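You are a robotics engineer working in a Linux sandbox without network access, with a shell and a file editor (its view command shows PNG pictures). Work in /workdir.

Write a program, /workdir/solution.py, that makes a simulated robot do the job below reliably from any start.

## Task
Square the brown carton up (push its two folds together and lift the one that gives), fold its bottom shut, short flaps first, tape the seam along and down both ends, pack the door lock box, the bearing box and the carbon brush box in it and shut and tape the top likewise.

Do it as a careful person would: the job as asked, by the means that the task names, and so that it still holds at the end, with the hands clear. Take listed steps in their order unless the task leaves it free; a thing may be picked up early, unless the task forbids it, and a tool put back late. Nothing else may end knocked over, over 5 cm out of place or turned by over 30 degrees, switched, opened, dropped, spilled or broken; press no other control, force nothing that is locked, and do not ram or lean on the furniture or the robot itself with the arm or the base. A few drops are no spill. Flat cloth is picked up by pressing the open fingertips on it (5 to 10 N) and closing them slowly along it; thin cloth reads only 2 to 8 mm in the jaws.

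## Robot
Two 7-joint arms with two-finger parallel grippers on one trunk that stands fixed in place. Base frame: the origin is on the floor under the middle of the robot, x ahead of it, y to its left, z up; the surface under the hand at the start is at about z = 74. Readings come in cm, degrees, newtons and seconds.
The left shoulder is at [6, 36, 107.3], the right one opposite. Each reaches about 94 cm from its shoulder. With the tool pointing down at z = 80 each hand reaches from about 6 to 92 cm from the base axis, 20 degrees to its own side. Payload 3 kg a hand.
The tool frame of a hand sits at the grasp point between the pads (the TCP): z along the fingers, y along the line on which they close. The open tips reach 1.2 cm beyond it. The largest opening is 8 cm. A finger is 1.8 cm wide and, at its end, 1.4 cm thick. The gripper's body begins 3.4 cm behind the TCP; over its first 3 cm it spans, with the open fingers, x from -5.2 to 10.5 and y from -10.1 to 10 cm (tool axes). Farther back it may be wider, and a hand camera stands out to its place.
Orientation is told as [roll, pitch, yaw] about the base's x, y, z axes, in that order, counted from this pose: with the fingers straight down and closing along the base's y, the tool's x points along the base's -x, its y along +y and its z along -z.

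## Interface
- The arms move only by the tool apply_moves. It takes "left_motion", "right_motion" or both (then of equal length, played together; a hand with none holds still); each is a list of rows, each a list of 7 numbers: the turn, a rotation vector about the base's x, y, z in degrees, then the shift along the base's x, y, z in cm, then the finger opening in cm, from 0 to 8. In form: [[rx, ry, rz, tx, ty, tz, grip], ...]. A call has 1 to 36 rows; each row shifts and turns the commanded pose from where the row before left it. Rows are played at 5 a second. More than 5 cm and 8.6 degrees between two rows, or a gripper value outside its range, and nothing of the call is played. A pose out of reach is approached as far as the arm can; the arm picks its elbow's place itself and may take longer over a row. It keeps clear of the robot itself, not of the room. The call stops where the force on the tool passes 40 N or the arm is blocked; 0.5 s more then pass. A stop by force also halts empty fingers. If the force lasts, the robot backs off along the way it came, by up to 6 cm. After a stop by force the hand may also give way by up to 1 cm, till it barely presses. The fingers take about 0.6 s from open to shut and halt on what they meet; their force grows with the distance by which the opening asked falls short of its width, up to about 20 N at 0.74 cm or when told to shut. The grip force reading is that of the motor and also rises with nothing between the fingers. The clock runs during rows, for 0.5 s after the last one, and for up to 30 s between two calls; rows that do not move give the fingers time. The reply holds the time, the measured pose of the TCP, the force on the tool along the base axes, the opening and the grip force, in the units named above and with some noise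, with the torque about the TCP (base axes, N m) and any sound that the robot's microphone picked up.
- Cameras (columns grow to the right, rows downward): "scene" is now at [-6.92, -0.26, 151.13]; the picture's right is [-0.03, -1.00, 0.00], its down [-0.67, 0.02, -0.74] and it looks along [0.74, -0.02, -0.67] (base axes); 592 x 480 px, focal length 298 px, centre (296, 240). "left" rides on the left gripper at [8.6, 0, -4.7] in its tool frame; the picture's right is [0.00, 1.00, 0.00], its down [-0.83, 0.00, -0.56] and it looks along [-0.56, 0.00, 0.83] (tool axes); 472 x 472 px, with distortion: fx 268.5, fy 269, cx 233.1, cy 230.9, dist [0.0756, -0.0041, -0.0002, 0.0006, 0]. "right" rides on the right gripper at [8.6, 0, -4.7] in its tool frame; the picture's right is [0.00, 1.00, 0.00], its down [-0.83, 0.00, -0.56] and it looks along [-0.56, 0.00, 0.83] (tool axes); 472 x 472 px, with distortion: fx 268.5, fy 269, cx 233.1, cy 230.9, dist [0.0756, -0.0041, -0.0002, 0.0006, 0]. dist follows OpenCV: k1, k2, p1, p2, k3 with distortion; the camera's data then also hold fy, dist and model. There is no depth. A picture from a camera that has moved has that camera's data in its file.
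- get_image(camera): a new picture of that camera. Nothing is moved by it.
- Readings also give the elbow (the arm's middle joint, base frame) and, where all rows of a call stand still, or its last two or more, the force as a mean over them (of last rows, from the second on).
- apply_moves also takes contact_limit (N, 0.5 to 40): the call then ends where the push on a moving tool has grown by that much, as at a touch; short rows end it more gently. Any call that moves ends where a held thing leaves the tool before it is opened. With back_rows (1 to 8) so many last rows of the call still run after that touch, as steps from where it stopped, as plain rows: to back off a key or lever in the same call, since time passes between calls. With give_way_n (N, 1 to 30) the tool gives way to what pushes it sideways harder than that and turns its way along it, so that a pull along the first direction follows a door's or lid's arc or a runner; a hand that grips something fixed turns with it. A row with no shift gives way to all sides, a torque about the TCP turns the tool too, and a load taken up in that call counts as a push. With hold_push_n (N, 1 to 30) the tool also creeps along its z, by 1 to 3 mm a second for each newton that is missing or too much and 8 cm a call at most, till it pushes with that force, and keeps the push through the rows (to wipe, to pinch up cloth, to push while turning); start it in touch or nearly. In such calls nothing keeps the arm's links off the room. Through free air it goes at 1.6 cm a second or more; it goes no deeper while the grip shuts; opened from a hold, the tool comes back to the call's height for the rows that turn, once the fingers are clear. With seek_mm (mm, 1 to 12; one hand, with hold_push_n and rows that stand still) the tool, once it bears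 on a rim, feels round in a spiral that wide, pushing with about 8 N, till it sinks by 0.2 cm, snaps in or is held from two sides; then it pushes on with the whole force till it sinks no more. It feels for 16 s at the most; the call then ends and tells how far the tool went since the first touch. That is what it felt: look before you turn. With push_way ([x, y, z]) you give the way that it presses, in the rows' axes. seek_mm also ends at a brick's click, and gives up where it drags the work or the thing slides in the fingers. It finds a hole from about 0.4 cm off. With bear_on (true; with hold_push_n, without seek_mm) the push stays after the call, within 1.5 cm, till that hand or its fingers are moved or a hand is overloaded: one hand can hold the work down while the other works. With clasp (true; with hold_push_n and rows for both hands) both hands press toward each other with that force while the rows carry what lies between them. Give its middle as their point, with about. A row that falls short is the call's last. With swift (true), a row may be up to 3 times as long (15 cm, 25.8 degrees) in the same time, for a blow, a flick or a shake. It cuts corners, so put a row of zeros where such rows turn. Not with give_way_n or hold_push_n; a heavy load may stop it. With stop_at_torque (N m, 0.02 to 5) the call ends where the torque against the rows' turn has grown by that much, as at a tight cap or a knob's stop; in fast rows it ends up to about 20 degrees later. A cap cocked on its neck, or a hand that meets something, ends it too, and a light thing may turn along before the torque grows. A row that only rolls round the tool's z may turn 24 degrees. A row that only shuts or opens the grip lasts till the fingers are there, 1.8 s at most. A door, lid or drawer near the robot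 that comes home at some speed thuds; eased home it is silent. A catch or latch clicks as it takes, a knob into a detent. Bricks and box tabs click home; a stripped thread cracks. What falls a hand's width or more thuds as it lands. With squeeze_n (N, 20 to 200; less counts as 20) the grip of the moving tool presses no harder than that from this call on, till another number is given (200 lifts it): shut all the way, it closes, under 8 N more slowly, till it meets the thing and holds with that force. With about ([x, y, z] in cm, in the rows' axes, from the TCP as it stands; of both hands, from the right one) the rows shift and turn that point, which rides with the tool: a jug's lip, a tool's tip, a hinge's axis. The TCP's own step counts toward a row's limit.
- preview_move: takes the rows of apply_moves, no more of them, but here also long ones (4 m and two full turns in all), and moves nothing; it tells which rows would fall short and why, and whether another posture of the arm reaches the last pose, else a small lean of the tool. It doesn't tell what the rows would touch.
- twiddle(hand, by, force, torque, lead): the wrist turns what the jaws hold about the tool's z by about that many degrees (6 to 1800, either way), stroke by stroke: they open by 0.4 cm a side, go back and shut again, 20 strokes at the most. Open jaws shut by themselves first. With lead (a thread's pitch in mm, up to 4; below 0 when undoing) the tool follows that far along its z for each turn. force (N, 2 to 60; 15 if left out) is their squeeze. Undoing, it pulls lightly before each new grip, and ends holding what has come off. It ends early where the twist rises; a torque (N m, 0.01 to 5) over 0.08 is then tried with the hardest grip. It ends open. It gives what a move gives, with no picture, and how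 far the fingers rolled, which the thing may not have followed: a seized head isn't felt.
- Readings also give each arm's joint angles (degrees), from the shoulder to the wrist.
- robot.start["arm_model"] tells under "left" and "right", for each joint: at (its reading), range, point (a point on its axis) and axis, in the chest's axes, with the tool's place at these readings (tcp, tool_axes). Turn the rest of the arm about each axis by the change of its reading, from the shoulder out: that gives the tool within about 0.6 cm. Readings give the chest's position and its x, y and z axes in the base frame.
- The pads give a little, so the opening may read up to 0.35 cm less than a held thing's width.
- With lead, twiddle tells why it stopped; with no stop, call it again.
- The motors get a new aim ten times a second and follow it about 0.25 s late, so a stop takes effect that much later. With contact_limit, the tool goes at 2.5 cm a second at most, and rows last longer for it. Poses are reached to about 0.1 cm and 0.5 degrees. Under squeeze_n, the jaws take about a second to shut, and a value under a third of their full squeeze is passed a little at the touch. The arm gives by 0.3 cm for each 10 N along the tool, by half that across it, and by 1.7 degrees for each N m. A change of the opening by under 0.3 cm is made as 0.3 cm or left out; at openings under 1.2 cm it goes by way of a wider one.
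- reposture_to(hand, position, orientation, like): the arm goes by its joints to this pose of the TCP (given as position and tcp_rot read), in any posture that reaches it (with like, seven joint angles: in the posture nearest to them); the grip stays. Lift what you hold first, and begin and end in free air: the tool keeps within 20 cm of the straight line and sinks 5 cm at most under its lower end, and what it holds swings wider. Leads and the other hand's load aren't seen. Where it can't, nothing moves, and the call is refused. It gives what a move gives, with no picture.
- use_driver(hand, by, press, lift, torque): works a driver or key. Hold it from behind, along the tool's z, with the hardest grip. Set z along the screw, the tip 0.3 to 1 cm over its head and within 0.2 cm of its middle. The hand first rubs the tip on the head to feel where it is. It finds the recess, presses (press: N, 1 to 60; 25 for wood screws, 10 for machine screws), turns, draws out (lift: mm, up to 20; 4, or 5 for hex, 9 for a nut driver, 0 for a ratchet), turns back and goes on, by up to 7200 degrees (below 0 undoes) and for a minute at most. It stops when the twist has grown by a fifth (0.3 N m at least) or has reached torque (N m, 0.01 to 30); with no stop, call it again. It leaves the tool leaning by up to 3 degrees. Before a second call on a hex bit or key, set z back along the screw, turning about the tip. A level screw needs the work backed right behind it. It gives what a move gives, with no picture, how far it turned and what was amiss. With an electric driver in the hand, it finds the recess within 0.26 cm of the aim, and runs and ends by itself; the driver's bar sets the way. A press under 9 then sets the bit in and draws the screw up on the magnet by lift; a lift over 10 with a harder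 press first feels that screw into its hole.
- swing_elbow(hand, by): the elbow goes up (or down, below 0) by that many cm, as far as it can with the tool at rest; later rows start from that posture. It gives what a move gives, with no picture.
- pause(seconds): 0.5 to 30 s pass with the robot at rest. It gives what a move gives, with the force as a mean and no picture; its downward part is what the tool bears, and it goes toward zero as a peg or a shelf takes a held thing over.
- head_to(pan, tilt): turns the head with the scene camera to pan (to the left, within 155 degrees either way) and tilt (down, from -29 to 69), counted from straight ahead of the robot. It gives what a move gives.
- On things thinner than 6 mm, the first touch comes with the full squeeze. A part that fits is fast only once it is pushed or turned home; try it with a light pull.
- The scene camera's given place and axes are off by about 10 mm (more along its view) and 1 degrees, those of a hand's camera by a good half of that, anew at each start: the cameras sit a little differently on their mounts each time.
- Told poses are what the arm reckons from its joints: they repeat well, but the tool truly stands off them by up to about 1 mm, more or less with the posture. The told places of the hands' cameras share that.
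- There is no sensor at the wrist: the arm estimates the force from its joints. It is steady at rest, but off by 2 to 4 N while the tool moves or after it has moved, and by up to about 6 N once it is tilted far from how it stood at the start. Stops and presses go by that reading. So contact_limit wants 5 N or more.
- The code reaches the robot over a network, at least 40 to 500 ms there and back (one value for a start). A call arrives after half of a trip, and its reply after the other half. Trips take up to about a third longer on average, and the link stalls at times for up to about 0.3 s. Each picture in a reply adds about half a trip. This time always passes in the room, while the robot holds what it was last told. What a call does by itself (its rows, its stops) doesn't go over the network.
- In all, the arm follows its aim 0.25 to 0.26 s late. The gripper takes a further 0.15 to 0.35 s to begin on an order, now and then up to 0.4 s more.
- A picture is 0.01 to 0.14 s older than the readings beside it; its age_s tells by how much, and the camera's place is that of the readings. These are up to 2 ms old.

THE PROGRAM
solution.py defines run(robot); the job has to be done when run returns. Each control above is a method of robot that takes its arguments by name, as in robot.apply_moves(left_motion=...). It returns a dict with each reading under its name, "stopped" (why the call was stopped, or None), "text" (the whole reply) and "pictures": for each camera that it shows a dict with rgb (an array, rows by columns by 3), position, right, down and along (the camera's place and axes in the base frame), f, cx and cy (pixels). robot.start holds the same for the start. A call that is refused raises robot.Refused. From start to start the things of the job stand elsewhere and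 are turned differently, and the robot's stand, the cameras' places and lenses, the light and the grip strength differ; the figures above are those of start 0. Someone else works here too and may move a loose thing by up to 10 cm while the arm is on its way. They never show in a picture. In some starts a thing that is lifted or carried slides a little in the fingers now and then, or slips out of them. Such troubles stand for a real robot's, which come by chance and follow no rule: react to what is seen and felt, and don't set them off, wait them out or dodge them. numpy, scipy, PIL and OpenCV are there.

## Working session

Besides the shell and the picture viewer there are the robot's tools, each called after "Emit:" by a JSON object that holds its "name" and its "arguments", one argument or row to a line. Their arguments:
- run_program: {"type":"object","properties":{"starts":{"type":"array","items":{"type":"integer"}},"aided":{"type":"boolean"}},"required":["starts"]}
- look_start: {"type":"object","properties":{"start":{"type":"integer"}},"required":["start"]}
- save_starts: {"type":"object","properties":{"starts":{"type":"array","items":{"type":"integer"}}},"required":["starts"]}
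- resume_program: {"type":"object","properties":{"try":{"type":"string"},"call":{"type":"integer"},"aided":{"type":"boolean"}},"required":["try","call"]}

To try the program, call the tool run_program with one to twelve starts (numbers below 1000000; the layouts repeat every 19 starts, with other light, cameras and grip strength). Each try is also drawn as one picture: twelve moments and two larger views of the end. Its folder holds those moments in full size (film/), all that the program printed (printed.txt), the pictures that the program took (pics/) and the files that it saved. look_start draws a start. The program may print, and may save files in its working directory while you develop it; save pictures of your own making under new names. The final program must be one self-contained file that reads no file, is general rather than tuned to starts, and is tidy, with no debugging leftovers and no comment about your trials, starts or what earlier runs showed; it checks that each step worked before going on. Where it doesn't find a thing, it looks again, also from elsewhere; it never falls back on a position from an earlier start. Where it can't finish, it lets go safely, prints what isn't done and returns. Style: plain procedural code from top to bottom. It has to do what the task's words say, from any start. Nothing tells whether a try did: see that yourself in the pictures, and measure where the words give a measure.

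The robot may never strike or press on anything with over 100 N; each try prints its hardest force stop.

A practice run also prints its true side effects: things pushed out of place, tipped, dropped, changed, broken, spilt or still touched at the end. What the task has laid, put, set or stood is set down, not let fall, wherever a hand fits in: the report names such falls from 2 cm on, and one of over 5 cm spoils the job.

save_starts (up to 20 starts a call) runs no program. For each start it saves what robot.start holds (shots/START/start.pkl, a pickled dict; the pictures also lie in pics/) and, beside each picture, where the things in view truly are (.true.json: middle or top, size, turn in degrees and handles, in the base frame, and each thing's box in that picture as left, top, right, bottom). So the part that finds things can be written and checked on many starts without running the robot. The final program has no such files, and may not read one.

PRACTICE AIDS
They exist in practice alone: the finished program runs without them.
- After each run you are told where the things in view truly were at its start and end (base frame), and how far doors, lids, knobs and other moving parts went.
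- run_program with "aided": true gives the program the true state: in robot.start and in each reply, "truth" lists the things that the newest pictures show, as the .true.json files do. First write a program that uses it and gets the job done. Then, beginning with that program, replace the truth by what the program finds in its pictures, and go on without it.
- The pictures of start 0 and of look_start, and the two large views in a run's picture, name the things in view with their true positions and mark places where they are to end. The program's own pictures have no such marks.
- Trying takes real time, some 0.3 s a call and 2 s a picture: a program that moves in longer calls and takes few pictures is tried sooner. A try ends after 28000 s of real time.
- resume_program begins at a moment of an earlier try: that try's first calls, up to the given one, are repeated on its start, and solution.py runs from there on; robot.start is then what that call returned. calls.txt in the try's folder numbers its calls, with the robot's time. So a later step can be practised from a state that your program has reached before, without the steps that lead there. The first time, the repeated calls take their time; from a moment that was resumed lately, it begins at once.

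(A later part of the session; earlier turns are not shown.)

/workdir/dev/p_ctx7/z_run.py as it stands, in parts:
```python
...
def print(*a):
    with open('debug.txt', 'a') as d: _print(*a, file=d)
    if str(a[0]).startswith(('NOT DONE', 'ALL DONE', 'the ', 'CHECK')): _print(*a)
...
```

```bash
cd /workdir/dev && sed -n 401,760p p/c_steps.py
```

```text
    go_both([at(angle) for angle in range(0, -101, -10)], site, step=1.2)
    go_both([at(-80), at(-60), at(-40), at(-25), at(-25, 9)], site, step=1.5)


def straddle(rim, height):
    """The left hand over the near end of the seam, one fingertip on each long flap."""
    return pose([-6.5, 0, rim + 0.2 + height], upright(0, 40), 7, (0.9, 0, 1.2))


# ---------------------------------------------------------------- the tape

def handle_end(gun, rotation, opening):
    return pose_on(gun, pose([-9.5, 0, TABLE + 2.1], rotation, opening))


def grip_gun(target):
    go(right=[raised(target, 3)])
    if not go(right=[target], step=0.5, contact_limit=12):
        grip('right', 0)
        wait(0.5)
        if 1.8 < width('right') < 2.7:
            return True
    let_go('right')
    return False


def drag_gun(gun, goal):
    """Slide the gun over the table by the end of its handle, turning it by a right angle at the most."""
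    rotation = upright(0, GUN_LEAN - 1) if abs(gun[1]) < 50 else upright(0 if -100 < gun[1] < 150 else 180)
    goal = goal[0], gun[1] + np.clip(goal[1] - gun[1], -90, 90)
    end = handle_end(gun, rotation, 5)
    travel(right=raised(end, 9), height=92)
    if grip_gun(end):
        go(right=[handle_end(between(gun, goal, share), rotation, 0) for share in np.linspace(0, 1, 7)], step=0.8, turn=3)
        let_go('right')
        state['gun'] = goal


def make_way(point):
    """Press on the carton's flaps and slide it to the left, until the right hand has room to reach a point."""
    site, rim = state['carton'], state['form'][0]
    way = point - np.outer(np.arange(0, 21, 4), rotz(bearing('right', point)) @ X)
    goals = [site] + [(site[0] + Y * y, site[1]) for y in np.arange(state['spot'][0][1] + 20 - site[0][1], 3, -3)[::-1]]
    goal = next((goal for goal in goals if gap_to(way, goal, (2 * LONG, 2 * SHORT)) > 13), goals[-1])
    if goal is not site:
        travel(right=rest_pose('right'))
        elbows_up('right', allowed=25)
        travel(left=straddle(rim, 9), site=site)
        slide('left', straddle(rim, 0), site, goal)
        state['carton'] = goal
        travel(left=rest_pose('left'))


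def push_gun(roll, goal, standing=False):
    """Press on the gun's roll, with the hand's camera on top and clear of the gun, and slide it to a point."""
    make_way(roll)
    heading, far = bearing('right', roll), stretch('right', roll) - REACH
    point = [-np.clip(far - 12, 0, 2), 0, TABLE + 10.8] if standing else [-np.clip(far - 8, 0, 4), 0, TABLE + 5.8]
    press = pose(point, upright(180, -np.interp(far, [-4, 8], [10, 45])), 1.0, (-0.9, 0, 1.2))
    travel(right=raised(press, 6), site=(roll, heading), height=98)
    slide('right', press, (roll, heading), (goal, bearing('right', goal)))
    state['gun'] = (state['gun'][0] + goal - roll, state['gun'][1])


def tip_gun(roll, yaw, goal):
    """Take a gun that stands on its roll by that roll, carry it to a point and tip it over there, hub up."""
    rotation = upright(wrap(yaw + 12, 180) - 12, 20)
    top = pose(roll + Z * (TABLE + 9.3), rotation, 8)
    tipped = pose(goal + Z * (TABLE + 9), turn_about(rotz(yaw) @ X, 40) @ rotation, 0)
    make_way(roll)
    travel(right=raised(top, 12), height=100)
    go(right=[top], step=0.5, contact_limit=12)
    grip('right', 0)
    note('pinched', 'scene')
    if width('right') > 4:
        state['gun'] = goal, yaw
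        go(right=[pose(point + Z * (TABLE + 11), rotation, 0) for point in (roll, goal)] + [raised(tipped, 1)], step=1.5, turn=4)
        go(right=[tipped], step=0.3, contact_limit=12)
        note('tipped', 'scene')
    grip('right', 8)
    back_off()
    note('toppled', 'scene')
    travel(right=rest_pose('right'))
    elbows_up('right', allowed=25)


def flip_gun(gun, goal):
    """Let a gun that lies hub down hang by its handle, swing it forward and lay it at a point with the hub up."""
    def lowered(angle):
        point = goal + [18.5 - 28 * cos(angle), 0, TABLE + 2.1 + 28 * sin(angle)]
        return pose(point, turn_about(Y, -angle) @ upright(last), 0)

    yaws = [(yaw_of(upright(gun[1] + half)), 180 - half) for half in (0, 180)]
    first, last = min(yaws, key=lambda pair: np.abs(np.subtract(pair, MID_YAW)).max())
    end = handle_end(gun, upright(first - gun[1]), 6)
    travel(right=raised(end, 9), height=92)
    if grip_gun(end):
        state['gun'] = goal, 0.0
        top = at_height('right', pose([state['edge'] + 22, goal[1] + 4, TABLE], upright(), 0), TABLE + 33)[0]
        grip('right', 0, 22)
        go(right=[pose(top, upright(first), 0)], step=1.2)
        note('hanging', 'scene')
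        grip('right', 0)
        go(right=[pose(top, upright(yaw), 0) for yaw in np.linspace(first, last, 4)], turn=5)
        note('turned', 'scene')
        go(right=[raised(lowered(50), 9), lowered(50)], step=1.5, turn=4)
        note('swung', 'scene')
        go(right=[lowered(angle) for angle in range(40, -1, -10)], step=1, turn=3)
        note('laid', 'scene')
        let_go('right')
        travel(right=rest_pose('right'))
        elbows_up('right', allowed=25)


def take_gun():
    """Grip the gun just behind its roll and lift it a little. Gives the grip."""
    for tries in range(8):
        gun, hub_up = find_gun()
        target = pose_on(gun, pose([0, 0, TABLE + 1.9], upright(0, GUN_LEAN - 1), 5))
        wrist = target[0] - WRIST * target[1][:, 2]
        far = stretch('right', wrist) - (REACH - 1)
        if not hub_up:
            raise Trouble('the tape gun lies upside down')
        if far > 0:
            state.setdefault('gun home', gun)
            drag_gun(gun, (gun[0] - unit([wrist[0] - 6, wrist[1] + 36, 0]) * (far + 2), gun[1]))
            continue
        travel(right=raised(target, 9), height=92)
        if still_at('right', 'tape gun', gun_shape(), gun) and grip_gun(target):
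            state.setdefault('gun home', gun)
            if lift('right', 'tape gun', opened(target, 0), tries < 5):
                return opened(target, 0)
    raise Trouble('the tape gun could not be gripped')


def return_gun():
    """Bring the gun back to its place, however it lies."""
    home = state.setdefault('gun home', state['gun'])
    clearing = np.array([max(72, state['edge'] + 12.7), -49, 0])
    for _ in range(16):
        try:
            gun, hub_up = find_gun()
        except Trouble as trouble:
            print(trouble)
            (roll, yaw), standing = find_roll()
            if standing and stretch('right', roll) < REACH + 2:
                attempt(tip_gun, roll, yaw, clearing)
            else:
                attempt(push_gun, roll, clearing, standing)
            continue
        end = handle_end(gun, upright(), 0)[0]
        if hub_up and apart(gun, home) < 2 and abs(gun[1] - home[1]) < 10:
            return
        elbows_up('right', allowed=25)
        if stretch('right', end) > REACH + 1.5 or end[1] > state['carton'][0][1] - 19:
            roll = point_on(gun, [HUB[0], HUB[1] if hub_up else -1, 0])
            attempt(push_gun, roll, clearing + roll - gun[0])
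        elif hub_up:
            attempt(drag_gun, gun, home)
        else:
            attempt(flip_gun, gun, home[0])
    raise Trouble('the tape gun is not back in its place')


def tape_seam(site, rim, pressing):
    """Lay one strip up the far end, along the seam and down the near end, and cut it."""
    def at(x, z, slope, y=0.0):
        point, rotation, _ = pose([x, y, rim + 0.2 + z], axes(Y, [-cos(slope), 0, sin(slope)]), 0, roller)
        return point, rotation @ upright().T @ upright(0, GUN_LEAN), 0

    def beside(height, y=5.8):
        return pose([-1, y, rim + 0.2 + height], axes([0, -cos(42), -sin(42)], Y), 8, (0.9, 0, 1.2))

    roller = ROLLER.copy()
    go(left=[pressing], step=0.6)
    go(right=[at(6, 6, 60, -25)], site=site)
    go(right=[at(12, 4, 80, -12), at(12.5, 3.5, 84)], site=site, step=3)
    if has_slid('right', 'tape gun'):
        raise Trouble('the tape gun slid in the fingers')
    for depth in (10.2, 9.5):
        go(right=[at(12.5, -4.8, 86)], site=site, step=2.5)
        go(right=[at(depth, -4.8, 86), at(depth, -3.3, 86)], site=site, step=0.5)
        if 'rip' in state['heard']:
            break
    else:
        raise Trouble('the tape did not stick')
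    note('far wall')
    go(right=[at(depth - 0.3, -1.2, 83), at(10.3, 0.3, 80), at(10.3, 2.4, 78), at(9.8, 2.4, 78)], site=site, step=0.5, turn=2)
    go(right=[at(9.8, -1.5, 78)], site=site, step=0.15, contact_limit=7)
    above = state['right'][0][2] - at(9.8, 0, 78)[0][2]
    print('touch', above)
    roller[0] -= np.clip(above, 0.9, 1.6) - 0.95
    go(left=[pressing], step=0.6)
    go(right=[at(9.8, 0.5, 78), at(7, 0.5, 70), at(3, 0.5, 65)], site=site, step=0.5, turn=2)
    note('third')

    go(left=[straddle(rim, 2), pose([-14, 4, rim + 4], upright(0, 32), 7), pose([-15, 17, rim + 7], upright(-20, 12), 8),
             pose([-6, 22, rim + 9], upright(-75, 25), 8), beside(6, 11), beside(2)], site=site)
    go(left=[beside(-1.0)], site=site, step=0.5)
    note('beside')
    go(right=[at(0, 0.5, 60), at(-6, 0.5, 54), at(-10.3, 0.5, 48), at(-11.5, 0.4, 44), at(-12.4, -0.2, 34), at(-12.4, -1.6, 22)],
       site=site, step=0.7, turn=3)
    note('corner')
    for depth, slope in ((-10.7, 14), (-10.2, 7)):
        go(right=[at(depth, -1.6, slope)], site=site, step=0.5, turn=3)
        if 'rip' in state['heard']:
            break
    note('in')
    go(right=[at(depth + 0.3, -4.5, slope)], site=site, step=0.5)
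    note('near wall')
    go(right=[at(-10.7, -4.5, slope) for slope in range(16, 41, 3)], site=site)
    for slope in range(43, 68, 3):
        go(right=[at(-10.7, -4.5, slope)], site=site)
        if 'snap' in state['heard']:
            break
    note('cut')
    go(right=[at(-15, -4.5, 45)], site=site, step=1)
    go(right=[at(-15, 3, 45, -22)], site=site)
    go(left=[beside(3), beside(10, 14)], site=site)


def hold_shut(rim):
    """Press both long flaps level with the left hand. Gives the carton's site."""
    for _ in range(4):
        site = state['carton']
        travel(left=straddle(rim, 9), site=site)
        go(left=[straddle(rim, -1.0)], site=site, step=0.6)
        try:
            find_carton((rim, 90, 90, ALONG), hands=['right'], least=0.5)
            if apart(state['carton'], site) < 1:
                return state['carton']
        except Trouble as trouble:
            print(trouble)
        go(left=[straddle(rim, 9)], site=site)
        find_carton((rim, 88, 38, ALONG), (rim, 90, 90, ALONG))
    raise Trouble('the flaps could not be held shut')


def use_gun(rim):
    """Hold the flaps shut, fetch the gun, tape the seam and set the gun down again."""
    site = hold_shut(rim)
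    pressing = state['left']
    held = take_gun()
    drawn_back = pose([min(held[0][0], site[0][0] + 2), held[0][1], TABLE + 9], held[1], 0)
    try:
        go(right=[drawn_back], step=2.5)
        tape_seam(site, rim, pressing)
    except Slipped:
        state['gun'] = site_at(max(state['right'][0][0], site[0][0]), state['right'][0][1], 0)
        raise
    except Trouble as trouble:
        print(trouble)
        point, rotation, _ = raised(state['right'], 10)
        go(right=[(point, rotation, 0), (point - 22 * Y, rotation, 0)], step=2)
        go(left=[raised(state['left'], 10)])
        travel(left=rest_pose('left'))
    go(right=[drawn_back, raised(held, 4.5)], step=3)
    set_down('right', held)


def tape_shut(rim):
    for _ in range(5):
        if apart(state['carton'], state['spot']) > 2 or abs(state['carton'][1]) > 6:
            reshape(state['form'], centre, rim)
        if not attempt(use_gun, rim):
            travel(left=rest_pose('left'))
            return_gun()
        if tape_holds(rim):
            return
    raise Trouble('the tape does not hold')


# ---------------------------------------------------------------- the job

def reshape(form, action, *arguments):
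    """Work on the carton until it is seen to have a new form."""
    for _ in range(3):
        attempt(action, state['carton'], *arguments)
        if find_carton(form, state['form']) is form:
            return
    raise Trouble('the carton does not take the shape that it should')


def square_up():
    for _ in range(4):
        flat = bring_flat_carton()
        try:
            open_flat_carton(flat)
            find_carton((BOTTOM_RIM, 0, 0, turn_about(Y, -90) @ ACROSS))
            del state['on table']['carton']
            return
        except Trouble as trouble:
            print(trouble)
            back_off()
    raise Trouble('the carton could not be squared up')


def stand_up():
    reshape((BOTTOM_RIM, 0, 0, ACROSS), tip_over, LONG, [0, 0, 84], -50, 0, 2.6, 86.15)


def fold_shut(rim, flare):
    if flare:
        reshape((rim, 8, flare, ACROSS), raise_flaps, LONG, rim - BOARD)
    reshape((rim, 88, flare, ACROSS), fold_short_flaps, rim)
    reshape((rim, 88, flare, ALONG), spin, SHORT, rim, flare, state['spot'])
    if flare:
        reshape((rim, 88, 0, ALONG), raise_flaps, SHORT, rim)
    reshape((rim, 88, 38, ALONG), fold_long_flaps, rim)


def turn_over():
    reshape((TOP_RIM, 0, 0, turn_about(Y, -90)), tip_over, SHORT, [0, 0, 86.1], -60, 2, 0, 84.3)
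    reshape((TOP_RIM, 0, 0, ALONG), tip_over, SHORT, [-1, 0, 85.6], -70, 0, 1.3, 80.3)


def open_out():
    near = X * (state['edge'] + 9 - state['spot'][0][0])
    spots = [(state['spot'][0] + shift, 0.0) for shift in [*np.linspace(0 * X, near, 4), *np.linspace(near + Y, near + 6 * Y, 6)]]
    spot = next((spot for spot in spots if stretch('left', spot[0] + 2.4 * X) <= REACH), spots[-1])
    reshape((TOP_RIM, 0, FLARE, ALONG), bend_flaps_out, SHORT, TOP_RIM)
    reshape((TOP_RIM, 0, FLARE, ACROSS), spin, LONG, TOP_RIM - BOARD, 0, spot)
    reshape((TOP_RIM, FLARE, FLARE, ACROSS), bend_flaps_out, LONG, TOP_RIM - BOARD)


def pack_boxes():
    travel(right=rest_pose('right'))
    for name in BOXES:
        pack(name)
    find_carton(state['form'])


STEPS = (('look over the table', survey, ()),
         ('make room', make_room, ()),
         ('square the carton up', square_up, ()),
         ('stand it bottom up', stand_up, ()),
         ('fold the bottom shut', fold_shut, (BOTTOM_RIM, 0)),
         ('tape the bottom', tape_shut, (BOTTOM_RIM,)),
         ('turn the carton over', turn_over, ()),
         ('bend the top flaps out', open_out, ()),
         ('pack the boxes', pack_boxes, ()),
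         ('fold the top shut', fold_shut, (TOP_RIM, FLARE)),
         ('tape the top', tape_shut, (TOP_RIM,)),
         ('put the gun back', return_gun, ()))


def run(robot):
    state.update(robot=robot, reply=robot.start, left=(None, None, 8), right=(None, None, 8))
    state.update(left=measured('left'), right=measured('right'))
    for number, (_, step, arguments) in enumerate(STEPS):
        try:
            step(*arguments)
        except (Trouble, robot.Refused) as trouble:
            print('Stopped: %s. Not done: %s.' % (trouble, ', '.join(name for name, _, _ in STEPS[number:])))
            back_off()
            return
    travel(rest_pose('left'), rest_pose('right'))
```

```bash
cd /workdir/dev && cat p/v1.py p/v2.py
```

```text
# ---------------------------------------------------------------- pictures

def picture(hand):
    """A new picture. Its tint, the logs of red over green and of green over blue, is blind to shadows."""
    view = dict(state['robot'].get_image(camera=hand)['pictures'][hand], hand=hand)
    logs = np.log(cv2.GaussianBlur(view['rgb'].astype(np.float32), (0, 0), 0.7) + 3)
    view['tint'] = logs[..., :2] - logs[..., 1:]
    return view


def camera(view):
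    """The camera's place and axes, corrected for the way it sits on its mount."""
    told = np.column_stack([view['right'], view['down'], view['along']])
    mount = state['mount'][view['hand']]
    return view['position'] + told @ mount[:3], told @ Rotation.from_rotvec(mount[3:], degrees=True).as_matrix()


def project(view, points):
    place, rotation = camera(view)
    local = (points - place) @ rotation
    x, y = np.moveaxis(np.clip(local[..., :2] / np.maximum(local[..., 2:], 0.1), -2, 2), -1, 0)
    k1, k2, p1, p2, k3 = view['dist']
    r2 = x * x + y * y
    gain = 1 + r2 * (k1 + r2 * (k2 + r2 * k3)) + 2 * (p1 * y + p2 * x)
    return np.stack([(x * gain + p2 * r2) * view['f'] + view['cx'], (y * gain + p1 * r2) * view['fy'] + view['cy']], -1)


def sample(image, pixels):
    """An image's values at pixels; NaN outside it and where the fingers are."""
    rows, columns = pixels[..., 1], pixels[..., 0]
    values = map_coordinates(image, [rows, columns], order=1, cval=np.nan)
    return np.where(rows < FINGER_ROW, values, np.nan)


def tint_at(view, points):
    return np.stack([sample(view['tint'][..., layer], project(view, points)) for layer in (0, 1)], -1)


def table_tint(views):
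    """The tint of the bare table, which is paler than the carton that covers part of it."""
    points = np.array([[x, y, TABLE] for x in range(66, 89, 2) for y in range(-64, 23, 2)], float)
    tints = np.concatenate([tint_at(view, points) for view in views])
    tints = tints[np.isfinite(tints[:, 0])]
    tint = np.percentile(tints, 25, axis=0)
    for _ in range(3):
        tint = np.median(tints[np.linalg.norm(tints - tint, axis=1) < 0.08], axis=0)
    return tint


def likeness(view, colour):
    """How far each pixel's tint has gone from the table's toward a colour, from 0 to 1."""
    (a, b), spread = COLOURS[colour]
    tint = view['tint'] - state['table tint'][view['hand']]
    along, across = tint @ [a, b] / (a * a + b * b), np.abs(tint @ [-b, a]) / (a * a + b * b)
    like = np.clip(along, 0, 1) * np.clip(3 - 2 * across / (spread * np.maximum(along, 1)), 0, 1)
    like = like.astype(np.float32)
    if colour == 'carton':
        return like
    # The other things are convex and bear white labels, which are filled in.
    blobs = cv2.morphologyEx((like > 0.5).astype(np.uint8), cv2.MORPH_CLOSE, np.ones((5, 5), np.uint8))
    filled = np.zeros(like.shape, np.float32)
    for contour in cv2.findContours(blobs, cv2.RETR_EXTERNAL, cv2.CHAIN_APPROX_SIMPLE)[0]:
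        cv2.fillConvexPoly(filled, cv2.convexHull(contour), 1)
    return filled


# ---------------------------------------------------------------- shapes, as arrays of four-cornered faces

def block(low, high):
    corners = np.array([[x, y, z] for x in (low[0], high[0]) for y in (low[1], high[1]) for z in (low[2], high[2])], float)
    return corners[[[0, 1, 3, 2], [4, 5, 7, 6], [0, 1, 5, 4], [2, 3, 7, 6], [0, 2, 6, 4], [1, 3, 7, 5]]]


def box_shape(size):
    return block([-size[0] / 2, -size[1] / 2, TABLE], [size[0] / 2, size[1] / 2, TABLE + size[2]])


def gun_shape(hub_up=True):
    """Its red parts: the handle and the hub of the roll. Upside down, its side plate hides much of both."""
    angles = np.linspace(0, 360, 19) if hub_up else np.linspace(25, 155, 9)
    rim = HUB + 3.6 * np.column_stack([cos(angles), sin(angles), 0 * angles])
    hub = [[HUB if hub_up else (rim[0] + rim[-1]) / 2, *rim[i:i + 3]] for i in range(0, len(rim) - 1, 2)]
    if hub_up:
        return np.concatenate([block([-11.5, -1.05, TABLE + 0.9], [1.1, 1.05, TABLE + 4.1]), hub])
    return np.concatenate([block([-11.5, -1.05, TABLE + 2], [-2.5, 1.05, TABLE + 3.2]), hub]) * [1, -1, 1]


def roll_shape(turn):
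    """The gun's tape, from the roll to the roller, turned from standing on edge with the roller straight ahead."""
    rim = [[5.4 * cos(angle), 0, 5.4 * sin(angle)] for angle in np.linspace(70, 290, 7)] + [[13, 0, -1.2], [13, 0, 1.2]]
    left, right = (np.array(rim + rim[:2]) + Y * y for y in (2.4, -2.4))
    faces = np.array([[left[i], left[i + 1], right[i + 1], right[i]] for i in range(9)]
                     + [[side[8], *side[i:i + 3]] for side in (left, right) for i in (0, 2, 4, 6)]) @ turn.T
    return faces + Z * (TABLE + 0.1 - faces[..., 2].min())


def flat_shape():
    return block([-12.1, -23.8, TABLE], [12.1, 9.8, TABLE + 0.8])


def carton_shape(rim, leans, turn, skew):
    """The squared carton, turned from having its length along x. Its upper flaps lean inward, short ones first."""
    faces = [[[a * LONG, b * SHORT, TABLE] for a, b in ((1, 1), (1, -1), (-1, -1), (-1, 1))]]
    walls = [(side, LONG, SHORT, rim - BOARD) for side in (X, -X)] + [(side, SHORT, LONG, rim) for side in (Y, -Y)]
    for (side, half, breadth, hinge), lean in zip(walls, leans):
        foot, knee, along = side * half + Z * TABLE, side * half + Z * hinge, np.cross(Z, side)
        tip, wide, narrow = knee + turn_about(along, -lean) @ Z * FLAP, along * breadth, along * (breadth - BOARD)
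        faces.append([foot - wide, foot + wide, knee + wide, knee - wide])
        faces.append([knee - narrow, knee + narrow, tip + narrow, tip - narrow])
    faces = (np.array(faces) - Z * (rim - WALL / 2)) @ turn.T
    leaning = int(turn[2, 2] < 0.5)
    faces[..., leaning] += faces[..., leaning + 1] * sin(skew)
    return faces + Z * (TABLE - faces[..., 2].min())


def edge_points(faces, count=10):
    shares = (np.arange(count)[:, None] + 0.5) / count
    return faces[:, :, None] + shares * (np.roll(faces, -1, axis=1) - faces)[:, :, None]


def cover(view, faces, zoom=1):
    """The pixels that faces hide."""
    mask = np.zeros(np.array(view['tint'].shape[:2]) * zoom, np.uint8)
    for face in project(view, np.concatenate([faces[:, :, None], edge_points(faces)], axis=2)):
        cv2.fillPoly(mask, [np.round(face.reshape(-1, 2) * zoom * 8).astype(np.int32)], 1, shift=3)
    return mask


def outline(view, faces):
    """Which edge points lie on the outline in a picture, its outward normals there and their shares of its length."""
    pixels = project(view, edge_points(faces))
    steps = np.gradient(pixels, axis=2).reshape(-1, 2)
    pixels, lengths = pixels.reshape(-1, 2), np.linalg.norm(steps, axis=1) + 1e-6
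    normals = steps[:, ::-1] * [1, -1] / lengths[:, None]
    mask = cover(view, faces, 3)
    ahead, behind = (map_coordinates(mask, (3 * (pixels + way * normals)).T[::-1], order=0, mode='nearest')
                     for way in (1.2, -1.2))
    chosen = np.flatnonzero(ahead != behind)
    return chosen, (normals * (1.0 - 2 * ahead[:, None]))[chosen], lengths[chosen]


def search(views, colour, shape, guess, shift, spin):
    """The site on a grid around a guess at which a shape's outline has the colour inside it and not outside."""
    offsets = np.arange(-shift, shift + 0.1)
    shifts = np.array([[x, y, 0] for x in offsets for y in offsets])
    reaches = [0.7 * view['f'] / np.linalg.norm(guess[0] + Z * TABLE - view['position']) for view in views]
    likes = [cv2.GaussianBlur(likeness(view, colour), (0, 0), reach / 3) for view, reach in zip(views, reaches)]
    step = np.degrees(1 / np.abs(shape[..., :2]).max())
    best = 0, guess
    for yaw in guess[1] + step * np.arange(-round(spin / step), round(spin / step) + 1):
        faces, scores = point_on((guess[0], yaw), shape), np.zeros(len(shifts))
        for view, like, reach in zip(views, likes, reaches):
            chosen, normals, lengths = outline(view, faces)
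            if len(chosen):
                picks = np.searchsorted(np.cumsum(lengths), np.linspace(0.01, 0.99, 60) * lengths.sum())
                pixels = project(view, edge_points(faces).reshape(-1, 3)[chosen[picks]] + shifts[:, None])
                outward = reach * normals[picks]
                scores += np.nansum(sample(like, pixels - outward) - sample(like, pixels + outward), axis=1)
        if scores.max() > best[0]:
            best = scores.max(), (guess[0] + shifts[scores.argmax()], yaw)
    return best[1]


def fit_outlines(views, colours, faces_at, start, slack):
    """Adjust numbers, each by about its slack, until the things that they place match their outlines in the pictures.

    Gives the numbers and the share of the outlines that is borne out.
    """
    likes = [(thing, view, likeness(view, colour)) for thing, colour in enumerate(colours) for view in views]
    fit = start = np.array(start, float)
    for reach in (9, 7, 5, 4, 3):
        things, marks, borne, whole = faces_at(fit), [], 0, 1e-6
        for thing, view, like in likes:
            chosen, normals, lengths = outline(view, things[thing])
            pixels = project(view, edge_points(things[thing]).reshape(-1, 3)[chosen])
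            profiles = sample(like, pixels[:, None] + np.arange(-reach, reach + 1)[:, None] * normals[:, None])
            drops = profiles[:, 0] - profiles[:, -1]
            good = np.isfinite(profiles).all(axis=1) & (drops > 0.4)
            offsets = (profiles[good] - profiles[good, -1:]).sum(axis=1) / drops[good] - reach - 0.5
            marks.append((thing, view, chosen[good], normals[good], pixels[good] + offsets[:, None] * normals[good],
                          np.sqrt(lengths[good] / 10) * drops[good]))
            borne += lengths[good][np.abs(offsets) < 2].sum()
            whole += np.where(np.isfinite(drops), lengths, 0.5 * lengths).sum()

        def misses(trial):
            points = [edge_points(faces).reshape(-1, 3) for faces in faces_at(trial)]
            return np.concatenate([weights * ((project(view, points[thing][chosen]) - pixels) * normals).sum(axis=1)
                                   for thing, view, chosen, normals, pixels, weights in marks] + [(trial - start) / slack])

        fit = least_squares(misses, fit, loss='soft_l1', f_scale=reach / 6, x_scale='jac', max_nfev=10).x
    return fit, borne / whole


def locate(views, colour, shape_of, guess, shift, spin, slack=()):
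    """Find a thing within a shift and a spin of a guess. Its shape may give in further ways, each by about its slack.

    Gives its site and the share of its outline that is borne out.
    """
    site = search(views, colour, shape_of(*np.zeros(len(slack))), guess, shift, spin)
    fit, share = fit_outlines(views, [colour], lambda fit: [point_on(site_at(*fit[:3]), shape_of(*fit[3:]))],
                              [*site[0][:2], site[1], *np.zeros(len(slack))], [3, 3, 20, *slack])
    return site_at(*fit[:3]), share, fit[3:]


def calibrate(views, things):
    """Correct the cameras' mounts, so that all pictures agree on where things of known shape lie."""
    def faces_at(fit):
        state['mount'] = dict(zip(SIDE, fit[:12].reshape(2, 6)))
        return [point_on(site_at(*place), shape) for place, (_, shape, _) in zip(fit[12:].reshape(-1, 3), things)]

    places = [[*site[0][:2], site[1]] for _, _, site in things]
    fit, _ = fit_outlines(views, [thing[0] for thing in things], faces_at, np.r_[np.zeros(12), np.ravel(places)],
                          [0.4] * 12 + [3, 3, 20] * len(things))
    faces_at(fit)


def table_edges(views):
    """The table's front and left edges."""
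    xs, ys = np.arange(44, 90, 0.25), np.arange(-50, 64, 0.25)
    points = np.stack(np.broadcast_arrays(xs[:, None], ys, TABLE), -1)
    strays = np.array([np.linalg.norm(tint_at(view, points) - state['table tint'][view['hand']], axis=2) for view in views])
    hits, looks = (strays < 0.08).sum(axis=0), np.isfinite(strays).sum(axis=0) + 1e-6
    front = np.argmax(hits[:, ys < 20].sum(axis=1) > 0.35 * looks[:, ys < 20].sum(axis=1))
    off_table = (ys > 15) & (hits[front:].sum(axis=0) < 0.25 * looks[front:].sum(axis=0))
    return xs[front], min([ys[-1], *ys[off_table]])


# ---------------------------------------------------------------- finding things

def survey():
    """Look over the table from several sides, find all things and choose the spot to work on."""
    shapes = {'carton': flat_shape(), 'tape gun': gun_shape(), **{name: box_shape(size) for name, size in BOXES.items()}}
    areas = {'carton': (SIDE, site_at(72, -15, 0), 18, 50), 'tape gun': (['right'], site_at(76, -55, 10), 20, 55),
             **{name: (['left'], site_at(73, 14, 0), 26, 90) for name in BOXES}}
    for wider in (0, 8, 16):
        views = []
        for heading, distance, lean in ((-55, 42, 15), (-15, 34, 25), (45, 42, 15), (-5, 52, 5)):
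            aims = [[74, side * (25 + wider / 2) - 15, TABLE] for side in (1, -1)]
            travel(*[gaze(aim, heading, distance, lean) for aim in aims], height=98)
            views += [picture(hand) for hand in SIDE]
        state['mount'] = {hand: np.zeros(6) for hand in SIDE}
        state['table tint'] = {hand: table_tint([view for view in views if view['hand'] == hand]) for hand in SIDE}
        views_of = {name: [view for view in views if view['hand'] in area[0]][-4:] for name, area in areas.items()}
        sites = {name: search(views_of[name], name, shapes[name], middle, shift + wider, spin + 2 * wider)
                 for name, (_, middle, shift, spin) in areas.items()}
        sites = {name: locate(views_of[name], name, lambda: shapes[name], site, 0, 0)[0] for name, site in sites.items()}
        calibrate(views, [(name, shapes[name], site) for name, site in sites.items()])
        fits = {name: [locate([view], name, lambda: shapes[name], site, 0, 0) for view in views_of[name]]
                for name, site in sites.items()}
        found = {name: max(fits[name], key=lambda fit: fit[1]) for name in sites}
        missing = [name for name, fit in found.items() if fit[1] < 0.6]
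        if not missing:
            break
    else:
        raise Trouble('not found: ' + ', '.join(missing))
    elbows_up(*SIDE)
    state['edge'], state['left edge'] = table_edges(views)
    state['carton'], state['gun'] = found['carton'][0], found['tape gun'][0]
    state['on table'] = {name: (found[name][0], size) for name, size in BOXES.items()}
    state['on table']['carton'] = ((point_on(state['carton'], [0, -7, 0]), state['carton'][1]), (24.3, 34))
    beside_gun = point_on(state['gun'], [[7, 9.5, 0], [-12, 2, 0], [19, -2, 0]])[:, 1].max() + 33
    state['spot'] = site_at(np.clip(70, state['edge'] + 10, state['edge'] + 12.5),
                            max(beside_gun, min(-6, state['left edge'] - 44)), 0)


def on_table(points, margin):
    return points[:, 0].min() > state['edge'] + margin and points[:, 1].max() < state['left edge'] - margin


def fit_gun(views, shape, guess, shift):
    """The handle looks alike from both ends, so a fit counts only if the hub shows too, though glare may pale it."""
    fits = []
    for half in (0, 180):
        site, share, _ = locate(views, 'tape gun', lambda: shape, (guess[0], guess[1] + half), shift, 90)
        hub = tint_at(views[0], point_on(site, shape[6:].mean(axis=1))) - state['table tint']['right']
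        shows = ((hub[:, 0] > 0.15) & (hub[:, 1] < 0.15)).mean() > 0.75
        fits.append((site, share + 0.07 if shows else min(share, 0.5)))
    return max(fits, key=lambda fit: fit[1])


def find(hand, name, shapes, guess, distance, spin=90):
    """Look at a thing where it was last. If it is not seen there, look from farther off and from other sides.

    Gives its site and which of the shapes it has, the first being the likeliest.
    """
    for aside, farther in ((0, 0), (0, 6), (-30, 12), (30, 12), (0, 18), (0, 3)):
        middle = point_on(guess, shapes[0].mean(axis=(0, 1)))
        travel(**{hand: gaze_from_shoulder(hand, middle, distance + farther, aside)}, height=distance + 64)
        views = [picture(hand)]
        fits = [fit_gun(views, shape, guess, 13 + farther) if name == 'tape gun'
                else locate(views, name, lambda: shape, guess, 13 + farther, spin)[:2] for shape in shapes]
        best = max(range(len(shapes)), key=lambda k: fits[k][1] + 0.06 * (k == 0))
        site, share = fits[best]
        if share > 0.68 and apart(site, guess) < 12:
            return site, best
        if share > 0.45:
            guess = site
    raise Trouble('the %s is not to be seen' % name)


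def still_at(hand, name, shape, site, least=0.5):
    """A last look from where the hand hovers. A site that was doubted and then found again is trusted."""
    found, share, _ = locate([picture(hand)], name, lambda: shape, site, 0, 0)
    doubted = state.pop('doubted', BASE)
    if (share > least and apart(found, site) < 0.8) or apart(doubted, site) < 0.4:
        return True
    state['doubted'] = site
    return False


def find_box(name):
    """Its site and its size as it lies, on whichever face that is."""
    site, size = state['on table'][name]
    sizes = [(*sorted(np.delete(size, up), reverse=True), size[up]) for up in (2, 1, 0)]
    site, which = find('left', name, [box_shape(size) for size in sizes], site, 28)
    state['on table'][name] = site, sizes[which]
    return state['on table'][name]


def find_gun():
    """Its site and whether it lies with the hub up."""
    (place, yaw), which = find('right', 'tape gun', [gun_shape(True), gun_shape(False)], state['gun'], 34)
    state['gun'] = place, wrap(yaw)
    return state['gun'], which == 0


def find_roll():
    """The site of the gun's roll of tape, and whether the gun stands on it. It is looked for all round the carton."""
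    turns = turn_about(X, 90), turn_about(Y, -50), turn_about(Y, 20)
    for place in [state['gun'][0], *point_on(state['spot'], [[20, -16, 0], [12, -44, 0], [16, 10, 0]])]:
        views = []
        for aside in (-30, 30):
            travel(right=gaze_from_shoulder('right', place + Z * (TABLE + 3), 46, aside), height=98)
            views.append(picture('right'))
        fits = [locate(views, 'tape', lambda: roll_shape(turn), (place, 0.0), 24, 180) for turn in turns]
        best = max(range(len(fits)), key=lambda k: fits[k][1])
        site, share, _ = fits[best]
        if share > 0.3 and gap_to(site[0], state['carton'], (2 * LONG, 2 * SHORT)) > 1:
            state['gun'] = site
            return site, best > 0
    raise Trouble('the roll of tape is not to be seen')


def find_flat():
    state['carton'], _ = find('right', 'carton', [flat_shape()], state['carton'], 42, 40)
    return state['carton']


def find_carton(*forms, hands=SIDE, least=0.7):
    """Find the squared carton and tell which form it has: its rim, the leans of its short and long flaps, its turn."""
    def fit(rim, short, long, turn):
        def shape_of(*gives):
            return carton_shape(rim, np.add([short, short, long, long], gives[:4]), turn, gives[4])

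        site, share, gives = locate(views, 'carton', shape_of, state['carton'], 12, 15 + 3 * farther, (6, 6, 6, 6, 3))
        return share - max(0, np.abs(gives).max() - 12) / 50, site

    for heading, farther in ((55, 0), (40, 5), (70, 10)):
        middle = state['carton'][0] + Z * (max(forms[0][0], 84) - 4)
        travel(**{hand: gaze(middle, -heading * SIDE[hand], 45 + farther, 12) for hand in hands})
        elbows_up(*hands)
        views = state['views'] = [picture(hand) for hand in hands]
        (score, site), form = max(((fit(*form), form) for form in forms), key=lambda pair: pair[0][0])
        if score > least:
            state['carton'], state['form'] = site, form
            return form
    raise Trouble('the carton is not seen in the shape that it should have')


def box_is_packed(name, site):
    view = picture('left')
    mouth = point_on(site, [[[a * SHORT, b * LONG, TOP_RIM] for a, b in ((1, 1), (1, -1), (-1, -1), (-1, 1))]])
    return (likeness(view, name) * cover(view, mouth))[:FINGER_ROW].sum() > 600


def held_pixels(hand, name):
    """Where a held thing shows in front of the fingers. The gun's handle is so near that it is partly black."""
    view = picture(hand)
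    if name in BOXES:
        return likeness(dict(view, tint=view['tint'][:FINGER_ROW + 45, 100:-100]), name) > 0.5
    red = view['tint'][..., 0] - state['table tint'][hand][0] > 0.5
    return (red | (view['rgb'].max(axis=2) < 25))[:FINGER_ROW]


def has_slid(hand, name):
    """Whether a held thing has moved in the hand's picture since the last look."""
    before = state['as gripped']
    now = state['as gripped'] = held_pixels(hand, name)
    print('  seat', name, before.mean().round(3), ((now & before).sum() / (now | before).sum()).round(3))
    return (now & before).sum() < (0.75 if name in BOXES else 0.9) * (now | before).sum()


def tape_holds(rim):
    """Whether the carton is shut, with tape on both sides of the seam all along and down the near end."""
    travel(right=gaze([-LONG, 0, rim - 3], 10, 24, 32), site=state['carton'], height=rim + 12)
    end_view = picture('right')
    find_carton((rim, 90, 90, ALONG), (rim, 88, 38, ALONG))
    site, views = state['carton'], state['views'] + [end_view]
    line = [[x, 0, rim + 0.2] for x in range(-9, 10, 2)] + [[-LONG - 0.2, 0, rim - depth] for depth in (1, 2, 3)]
    on, beside = (point_on(site, [line + Y * y, line - Y * y]) for y in (0.9, 4.5))
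    contrasts = np.nan_to_num([np.linalg.norm(tint_at(view, on) - tint_at(view, beside), axis=2) for view in views])
    print('tape', np.round(contrasts.max(axis=0).min(axis=0) * 100))
    return contrasts.max(axis=0).min() > 0.18
```

```bash
cd /workdir/dev && python build.py final && cd .. && wc solution.py && grep -n "note(\|print(" solution.py; awk 'length>130{print FILENAME": "FNR": "length}' solution.py; python - <<'E'
import ast,re
src=open('/workdir/solution.py').read()
t=ast.parse(src)
names=[n.name for n in t.body if isinstance(n,(ast.FunctionDef,ast.ClassDef))]
for n in t.body:
    if isinstance(n,ast.Assign):
        for x in ast.walk(n.targets[0]):
            if isinstance(x,ast.Name): names.append(x.id)
for n in names:
    if len(re.findall(r'\b'+n+r'\b',src))<2: print('unused',n)
# unused locals / args
for f in ast.walk(t):
    if isinstance(f,ast.FunctionDef):
        st={x.id for x in ast.walk(f) if isinstance(x,ast.Name) and isinstance(x.ctx,ast.Store)}|{a.arg for a in f.args.args}
        ld={x.id for x in ast.walk(f) if isinstance(x,ast.Name) and isinstance(x.ctx,ast.Load)}
        u=st-ld-{'_'}
        if u: print(f.name,u)
E
cat dev/p/z_run.py dev/p/d_check.py dev/p/x8.py dev/p/x9.py
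```

```text
 1423  8589 66816 solution.py
141:def footprint(site, size):
266:            print(trouble)
275:        print(trouble)
704:        print('the %s slid in the fingers' % name)
707:        print('the %s slipped from the fingers' % name)
766:        corners = footprint((goal[0], site[1]), size)
810:    print('the %s slipped from the fingers' % name)
817:    corners = footprint(site, size)
830:                corners = footprint(site, size)
1218:            print(trouble)
1299:            print(trouble)
1318:        print(trouble)
1359:            print(trouble)
1420:            print('Stopped: %s. Not done: %s.' % (trouble, ', '.join(name for name, _, _ in STEPS[number:])))
unused run

import pickle as _pk, traceback as _tb
RESUME = %r
STOP = %r
_print = print
def print(*a):
    with open('debug.txt', 'a') as d: _print(*a, file=d)
    if str(a[0]).startswith(('NOT DONE', 'ALL DONE', 'the ', 'CHECK')): _print(*a)
class _Count:
    def __init__(self, robot): self._r = robot; self.n = 0; self.start = robot.start; self.Refused = robot.Refused
    def __getattr__(self, k):
        f = getattr(self._r, k)
        def call(*a, **kw):
            self.n += 1
            r = f(*a, **kw)
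            if k != 'get_image' and 'time' in r:
                with open('debug.txt', 'a') as d: d.write('      c%%d %%s t%%.1f %%s %%s %%s\n' %% (self.n, k[:5], r['time'], ' '.join("| %%s %%s F%%s w%%s" %% (h[0], np.round(r[h + '_position'], 1).tolist(), np.round(r[h + '_wrist_force']).astype(int).tolist(), r[h + '_gripper_width']) for h in SIDE), r.get('heard') or '', r['stopped'] or ''))
            return r
        return call
def run(robot):
    robot = _Count(robot)
    state.update(robot=robot, reply=robot.start, left=(None, None, 8), right=(None, None, 8))
    state.update(left=measured('left'), right=measured('right'))
    first = 0
    if RESUME:
        first, robot.n, saved = _pk.loads(RESUME)
        state.update(saved)
    for number, (name, step, arguments) in enumerate(STEPS):
        if number < first: continue
        with open('stages.pkl', 'ab') as f: _pk.dump((number, robot.n, {k: v for k, v in state.items() if k not in ('robot', 'reply', 'views', 'T')}), f)
        if number == STOP: return
        print('#', number, name, 'call', robot.n, 't', state['reply']['time'])
        try:
            step(*arguments)
        except Exception as trouble:
            print('NOT DONE:', name, '-', repr(trouble)[:200], '| line', [f.name + ':' + str(f.lineno) for f in _tb.extract_tb(trouble.__traceback__)][1:])
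            note('trouble', 'scene')
            return
    travel(rest_pose('left'), rest_pose('right'))
    print('ALL DONE', state['reply']['time'])


# ---- dev logging
import pickle, sys, inspect
_picture, _locate = picture, locate
def snap(cam, tag, **meta):
    r = state['robot'].get_image(camera=cam)
    T = state['T'] = {t['name'].replace('brown carton ', ''): t for t in r.get('truth', [])}
    pic = dict(r['pictures'][cam]); raw = dict(pic)
    pic['rgb'] = cv2.imencode('.png', pic['rgb'])[1]
    keep = {k: state.get(k) for k in ('carton', 'form', 'mount', 'table tint', 'gun', 'on table')}
    with open('log.pkl', 'ab') as f: pickle.dump(dict(tag=tag, cam=cam, pic=pic, truth=T, reply={k: v for k, v in state['reply'].items() if k not in ('pictures', 'text', 'truth')}, state=keep, **meta), f)
    return raw
def picture(hand):
    view = dict(snap(hand, ' '.join(f.function for f in inspect.stack()[1:4] if f.function != '<listcomp>')), hand=hand)
    logs = np.log(cv2.GaussianBlur(view['rgb'].astype(np.float32), (0, 0), 0.7) + 3)
    view['tint'] = logs[..., :2] - logs[..., 1:]
    view['T'] = state['T']
    return view
def flaps(T):
    return ' '.join(''.join(w[0] + w[1] * (w in ('back', 'bottom')) for w in k.split()) + '=%.0f' % t['now'] for k, t in sorted(T.items()) if 'now' in t)
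def locate(views, colour, shape_of, guess, shift, spin, slack=()):
    site, share, x = _locate(views, colour, shape_of, guess, shift, spin, slack)
    T = {}
    for v in views: T.update(v['T'])
    t = None; P = lambda k: np.array(T[k]['centre'])
    if colour in BOXES and colour in T: t = P(colour), T[colour]['yaw']
    if colour == 'tape gun' and 'red tape gun' in T: g = T['red tape gun']; t = np.array(g['handles'][0]) + rotz(g['yaw']) @ X * 5.8, g['yaw']
    if colour == 'carton' and 'brown carton' in T:
        if not len(slack): t = P('brown carton'), T['brown carton']['yaw']
        elif 'back wall' in T: t = (P('brown carton') + P('back wall')) / 2, T['brown carton']['yaw']
    who = inspect.stack()[1].function
    if who not in ('survey', '<genexpr>', '<dictcomp>') and share > 0.0:
        print('  see', who, colour, np.round(site[0][:2], 1), round(site[1], 1), 'share %.2f' % share, np.round(x).astype(int), 'moved', np.round(site[0] - guess[0], 1)[:2],
              'ERR' if t else '', *((np.round(site[0] - t[0], 2)[:2], round(wrap(site[1] - t[1], 90), 1)) if t else ()), flaps(T) if len(slack) else '')
    return site, share, x
def note(tag, cam=None):
    r = state['reply']
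    print(tag, 't%.0f' % r['time'], *["| %s %s F%s w%s q%s" % (h[0], np.round(r[h + '_position'], 1).tolist(), np.round(r[h + '_wrist_force']).astype(int).tolist(), r[h + '_gripper_width'], np.round(r[h + '_joint angles']).astype(int).tolist()) for h in SIDE], state.get('heard'))
    if cam:
        snap(cam, 'note ' + tag); g = state['T'].get('red tape gun'); print('   gun', g and (g['centre'], g['yaw'], g['tilt'], g['foot_top_z'], g['handles']))
_survey = survey
def survey():
    _survey(); print('spot', state['spot'], state['edge'], state['left edge'], state['on table'], state['gun'], state['mount'])
STEPS = (('look over the table', survey, ()),) + STEPS[1:]

import random as _rnd
_R = _rnd.SystemRandom(); _go = go; _D = {'at': None, 'n': 0}
DROPS = 5
def go(left=None, right=None, site=BASE, **kw):
    if _D['at'] and right and inspect.stack()[1].function == 'tape_seam':
        _D['n'] += 1
        if _D['n'] == _D['at']:
            _D['at'] = None
            robot = state['robot']; plain = robot.apply_moves; f = _R.uniform(0.65, 1) if _D['n'] == 1 else _R.uniform(0.1, 0.65)
            def dropping(right_motion, **o):
                k = int(f * len(right_motion)); rows = [r[:6] + [0.0 if i < k - 2 else 2.9] for i, r in enumerate(right_motion[:k + 3])]
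                return plain(right_motion=rows + [[0] * 6 + [2.9]] * 3, **o)
            robot.apply_moves = dropping
            try: _go(left, right, site, **kw)
            except Trouble: pass
            del robot.apply_moves
            state['right'] = opened(measured('right'), 2.9)
            wait(1.5); snap('scene', 'dropped'); g = state['T'].get('red tape gun')
            print('CHECK drop', _D['n'], round(f, 2), np.round(state['right'][0] - site[0]), g and (np.round(g['centre'] - site[0], 1).tolist(), g['yaw'], g['tilt']))
            raise Slipped('the gun was dropped')
    return _go(left, right, site, **kw)
def probe(rim):
    for _ in range(DROPS):
        if apart(state['carton'], state['spot']) > 2 or abs(state['carton'][1]) > 6:
            reshape(state['form'], centre, rim)
        _D.update(n=0, at=_R.choice([1, 2, 2, 2, 2]))
        t = state['reply']['time']
        if not attempt(use_gun, rim):
            travel(left=rest_pose('left')); note('dropped', 'scene')
            return_gun()
        tape_holds(rim)
        print('CHECK back', round(state['reply']['time'] - t), np.round(state['carton'][0] - state['spot'][0], 1), round(state['carton'][1]))
STEPS = tuple((n, probe if f is tape_shut else f, a) for n, f, a in STEPS)

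def probe(rim):
    state.update(left=(None, None, 8), right=(None, None, 2.9)); state.update(left=measured('left'), right=measured('right'))
    state['gun'] = site_at(*state['right'][0][:2], 0)
    return_gun(); note('returned', 'scene'); tape_holds(rim); reshape(state['form'], centre, rim)
_push_gun = push_gun
def push_gun(*a):
    print('CHECK push', np.round(a[0], 1), a[2:]); _push_gun(*a); note('pushed', 'scene'); print('CHECK gun', state['T'].get('red tape gun', {}).get('centre'))
_go = go
def go(*a, **k):
    try: return _go(*a, **k)
    finally:
        if inspect.stack()[1].function == 'slide' and k.get('right'): pass
STEPS = tuple((n, probe if f is tape_shut else f, a) for n, f, a in STEPS)
```

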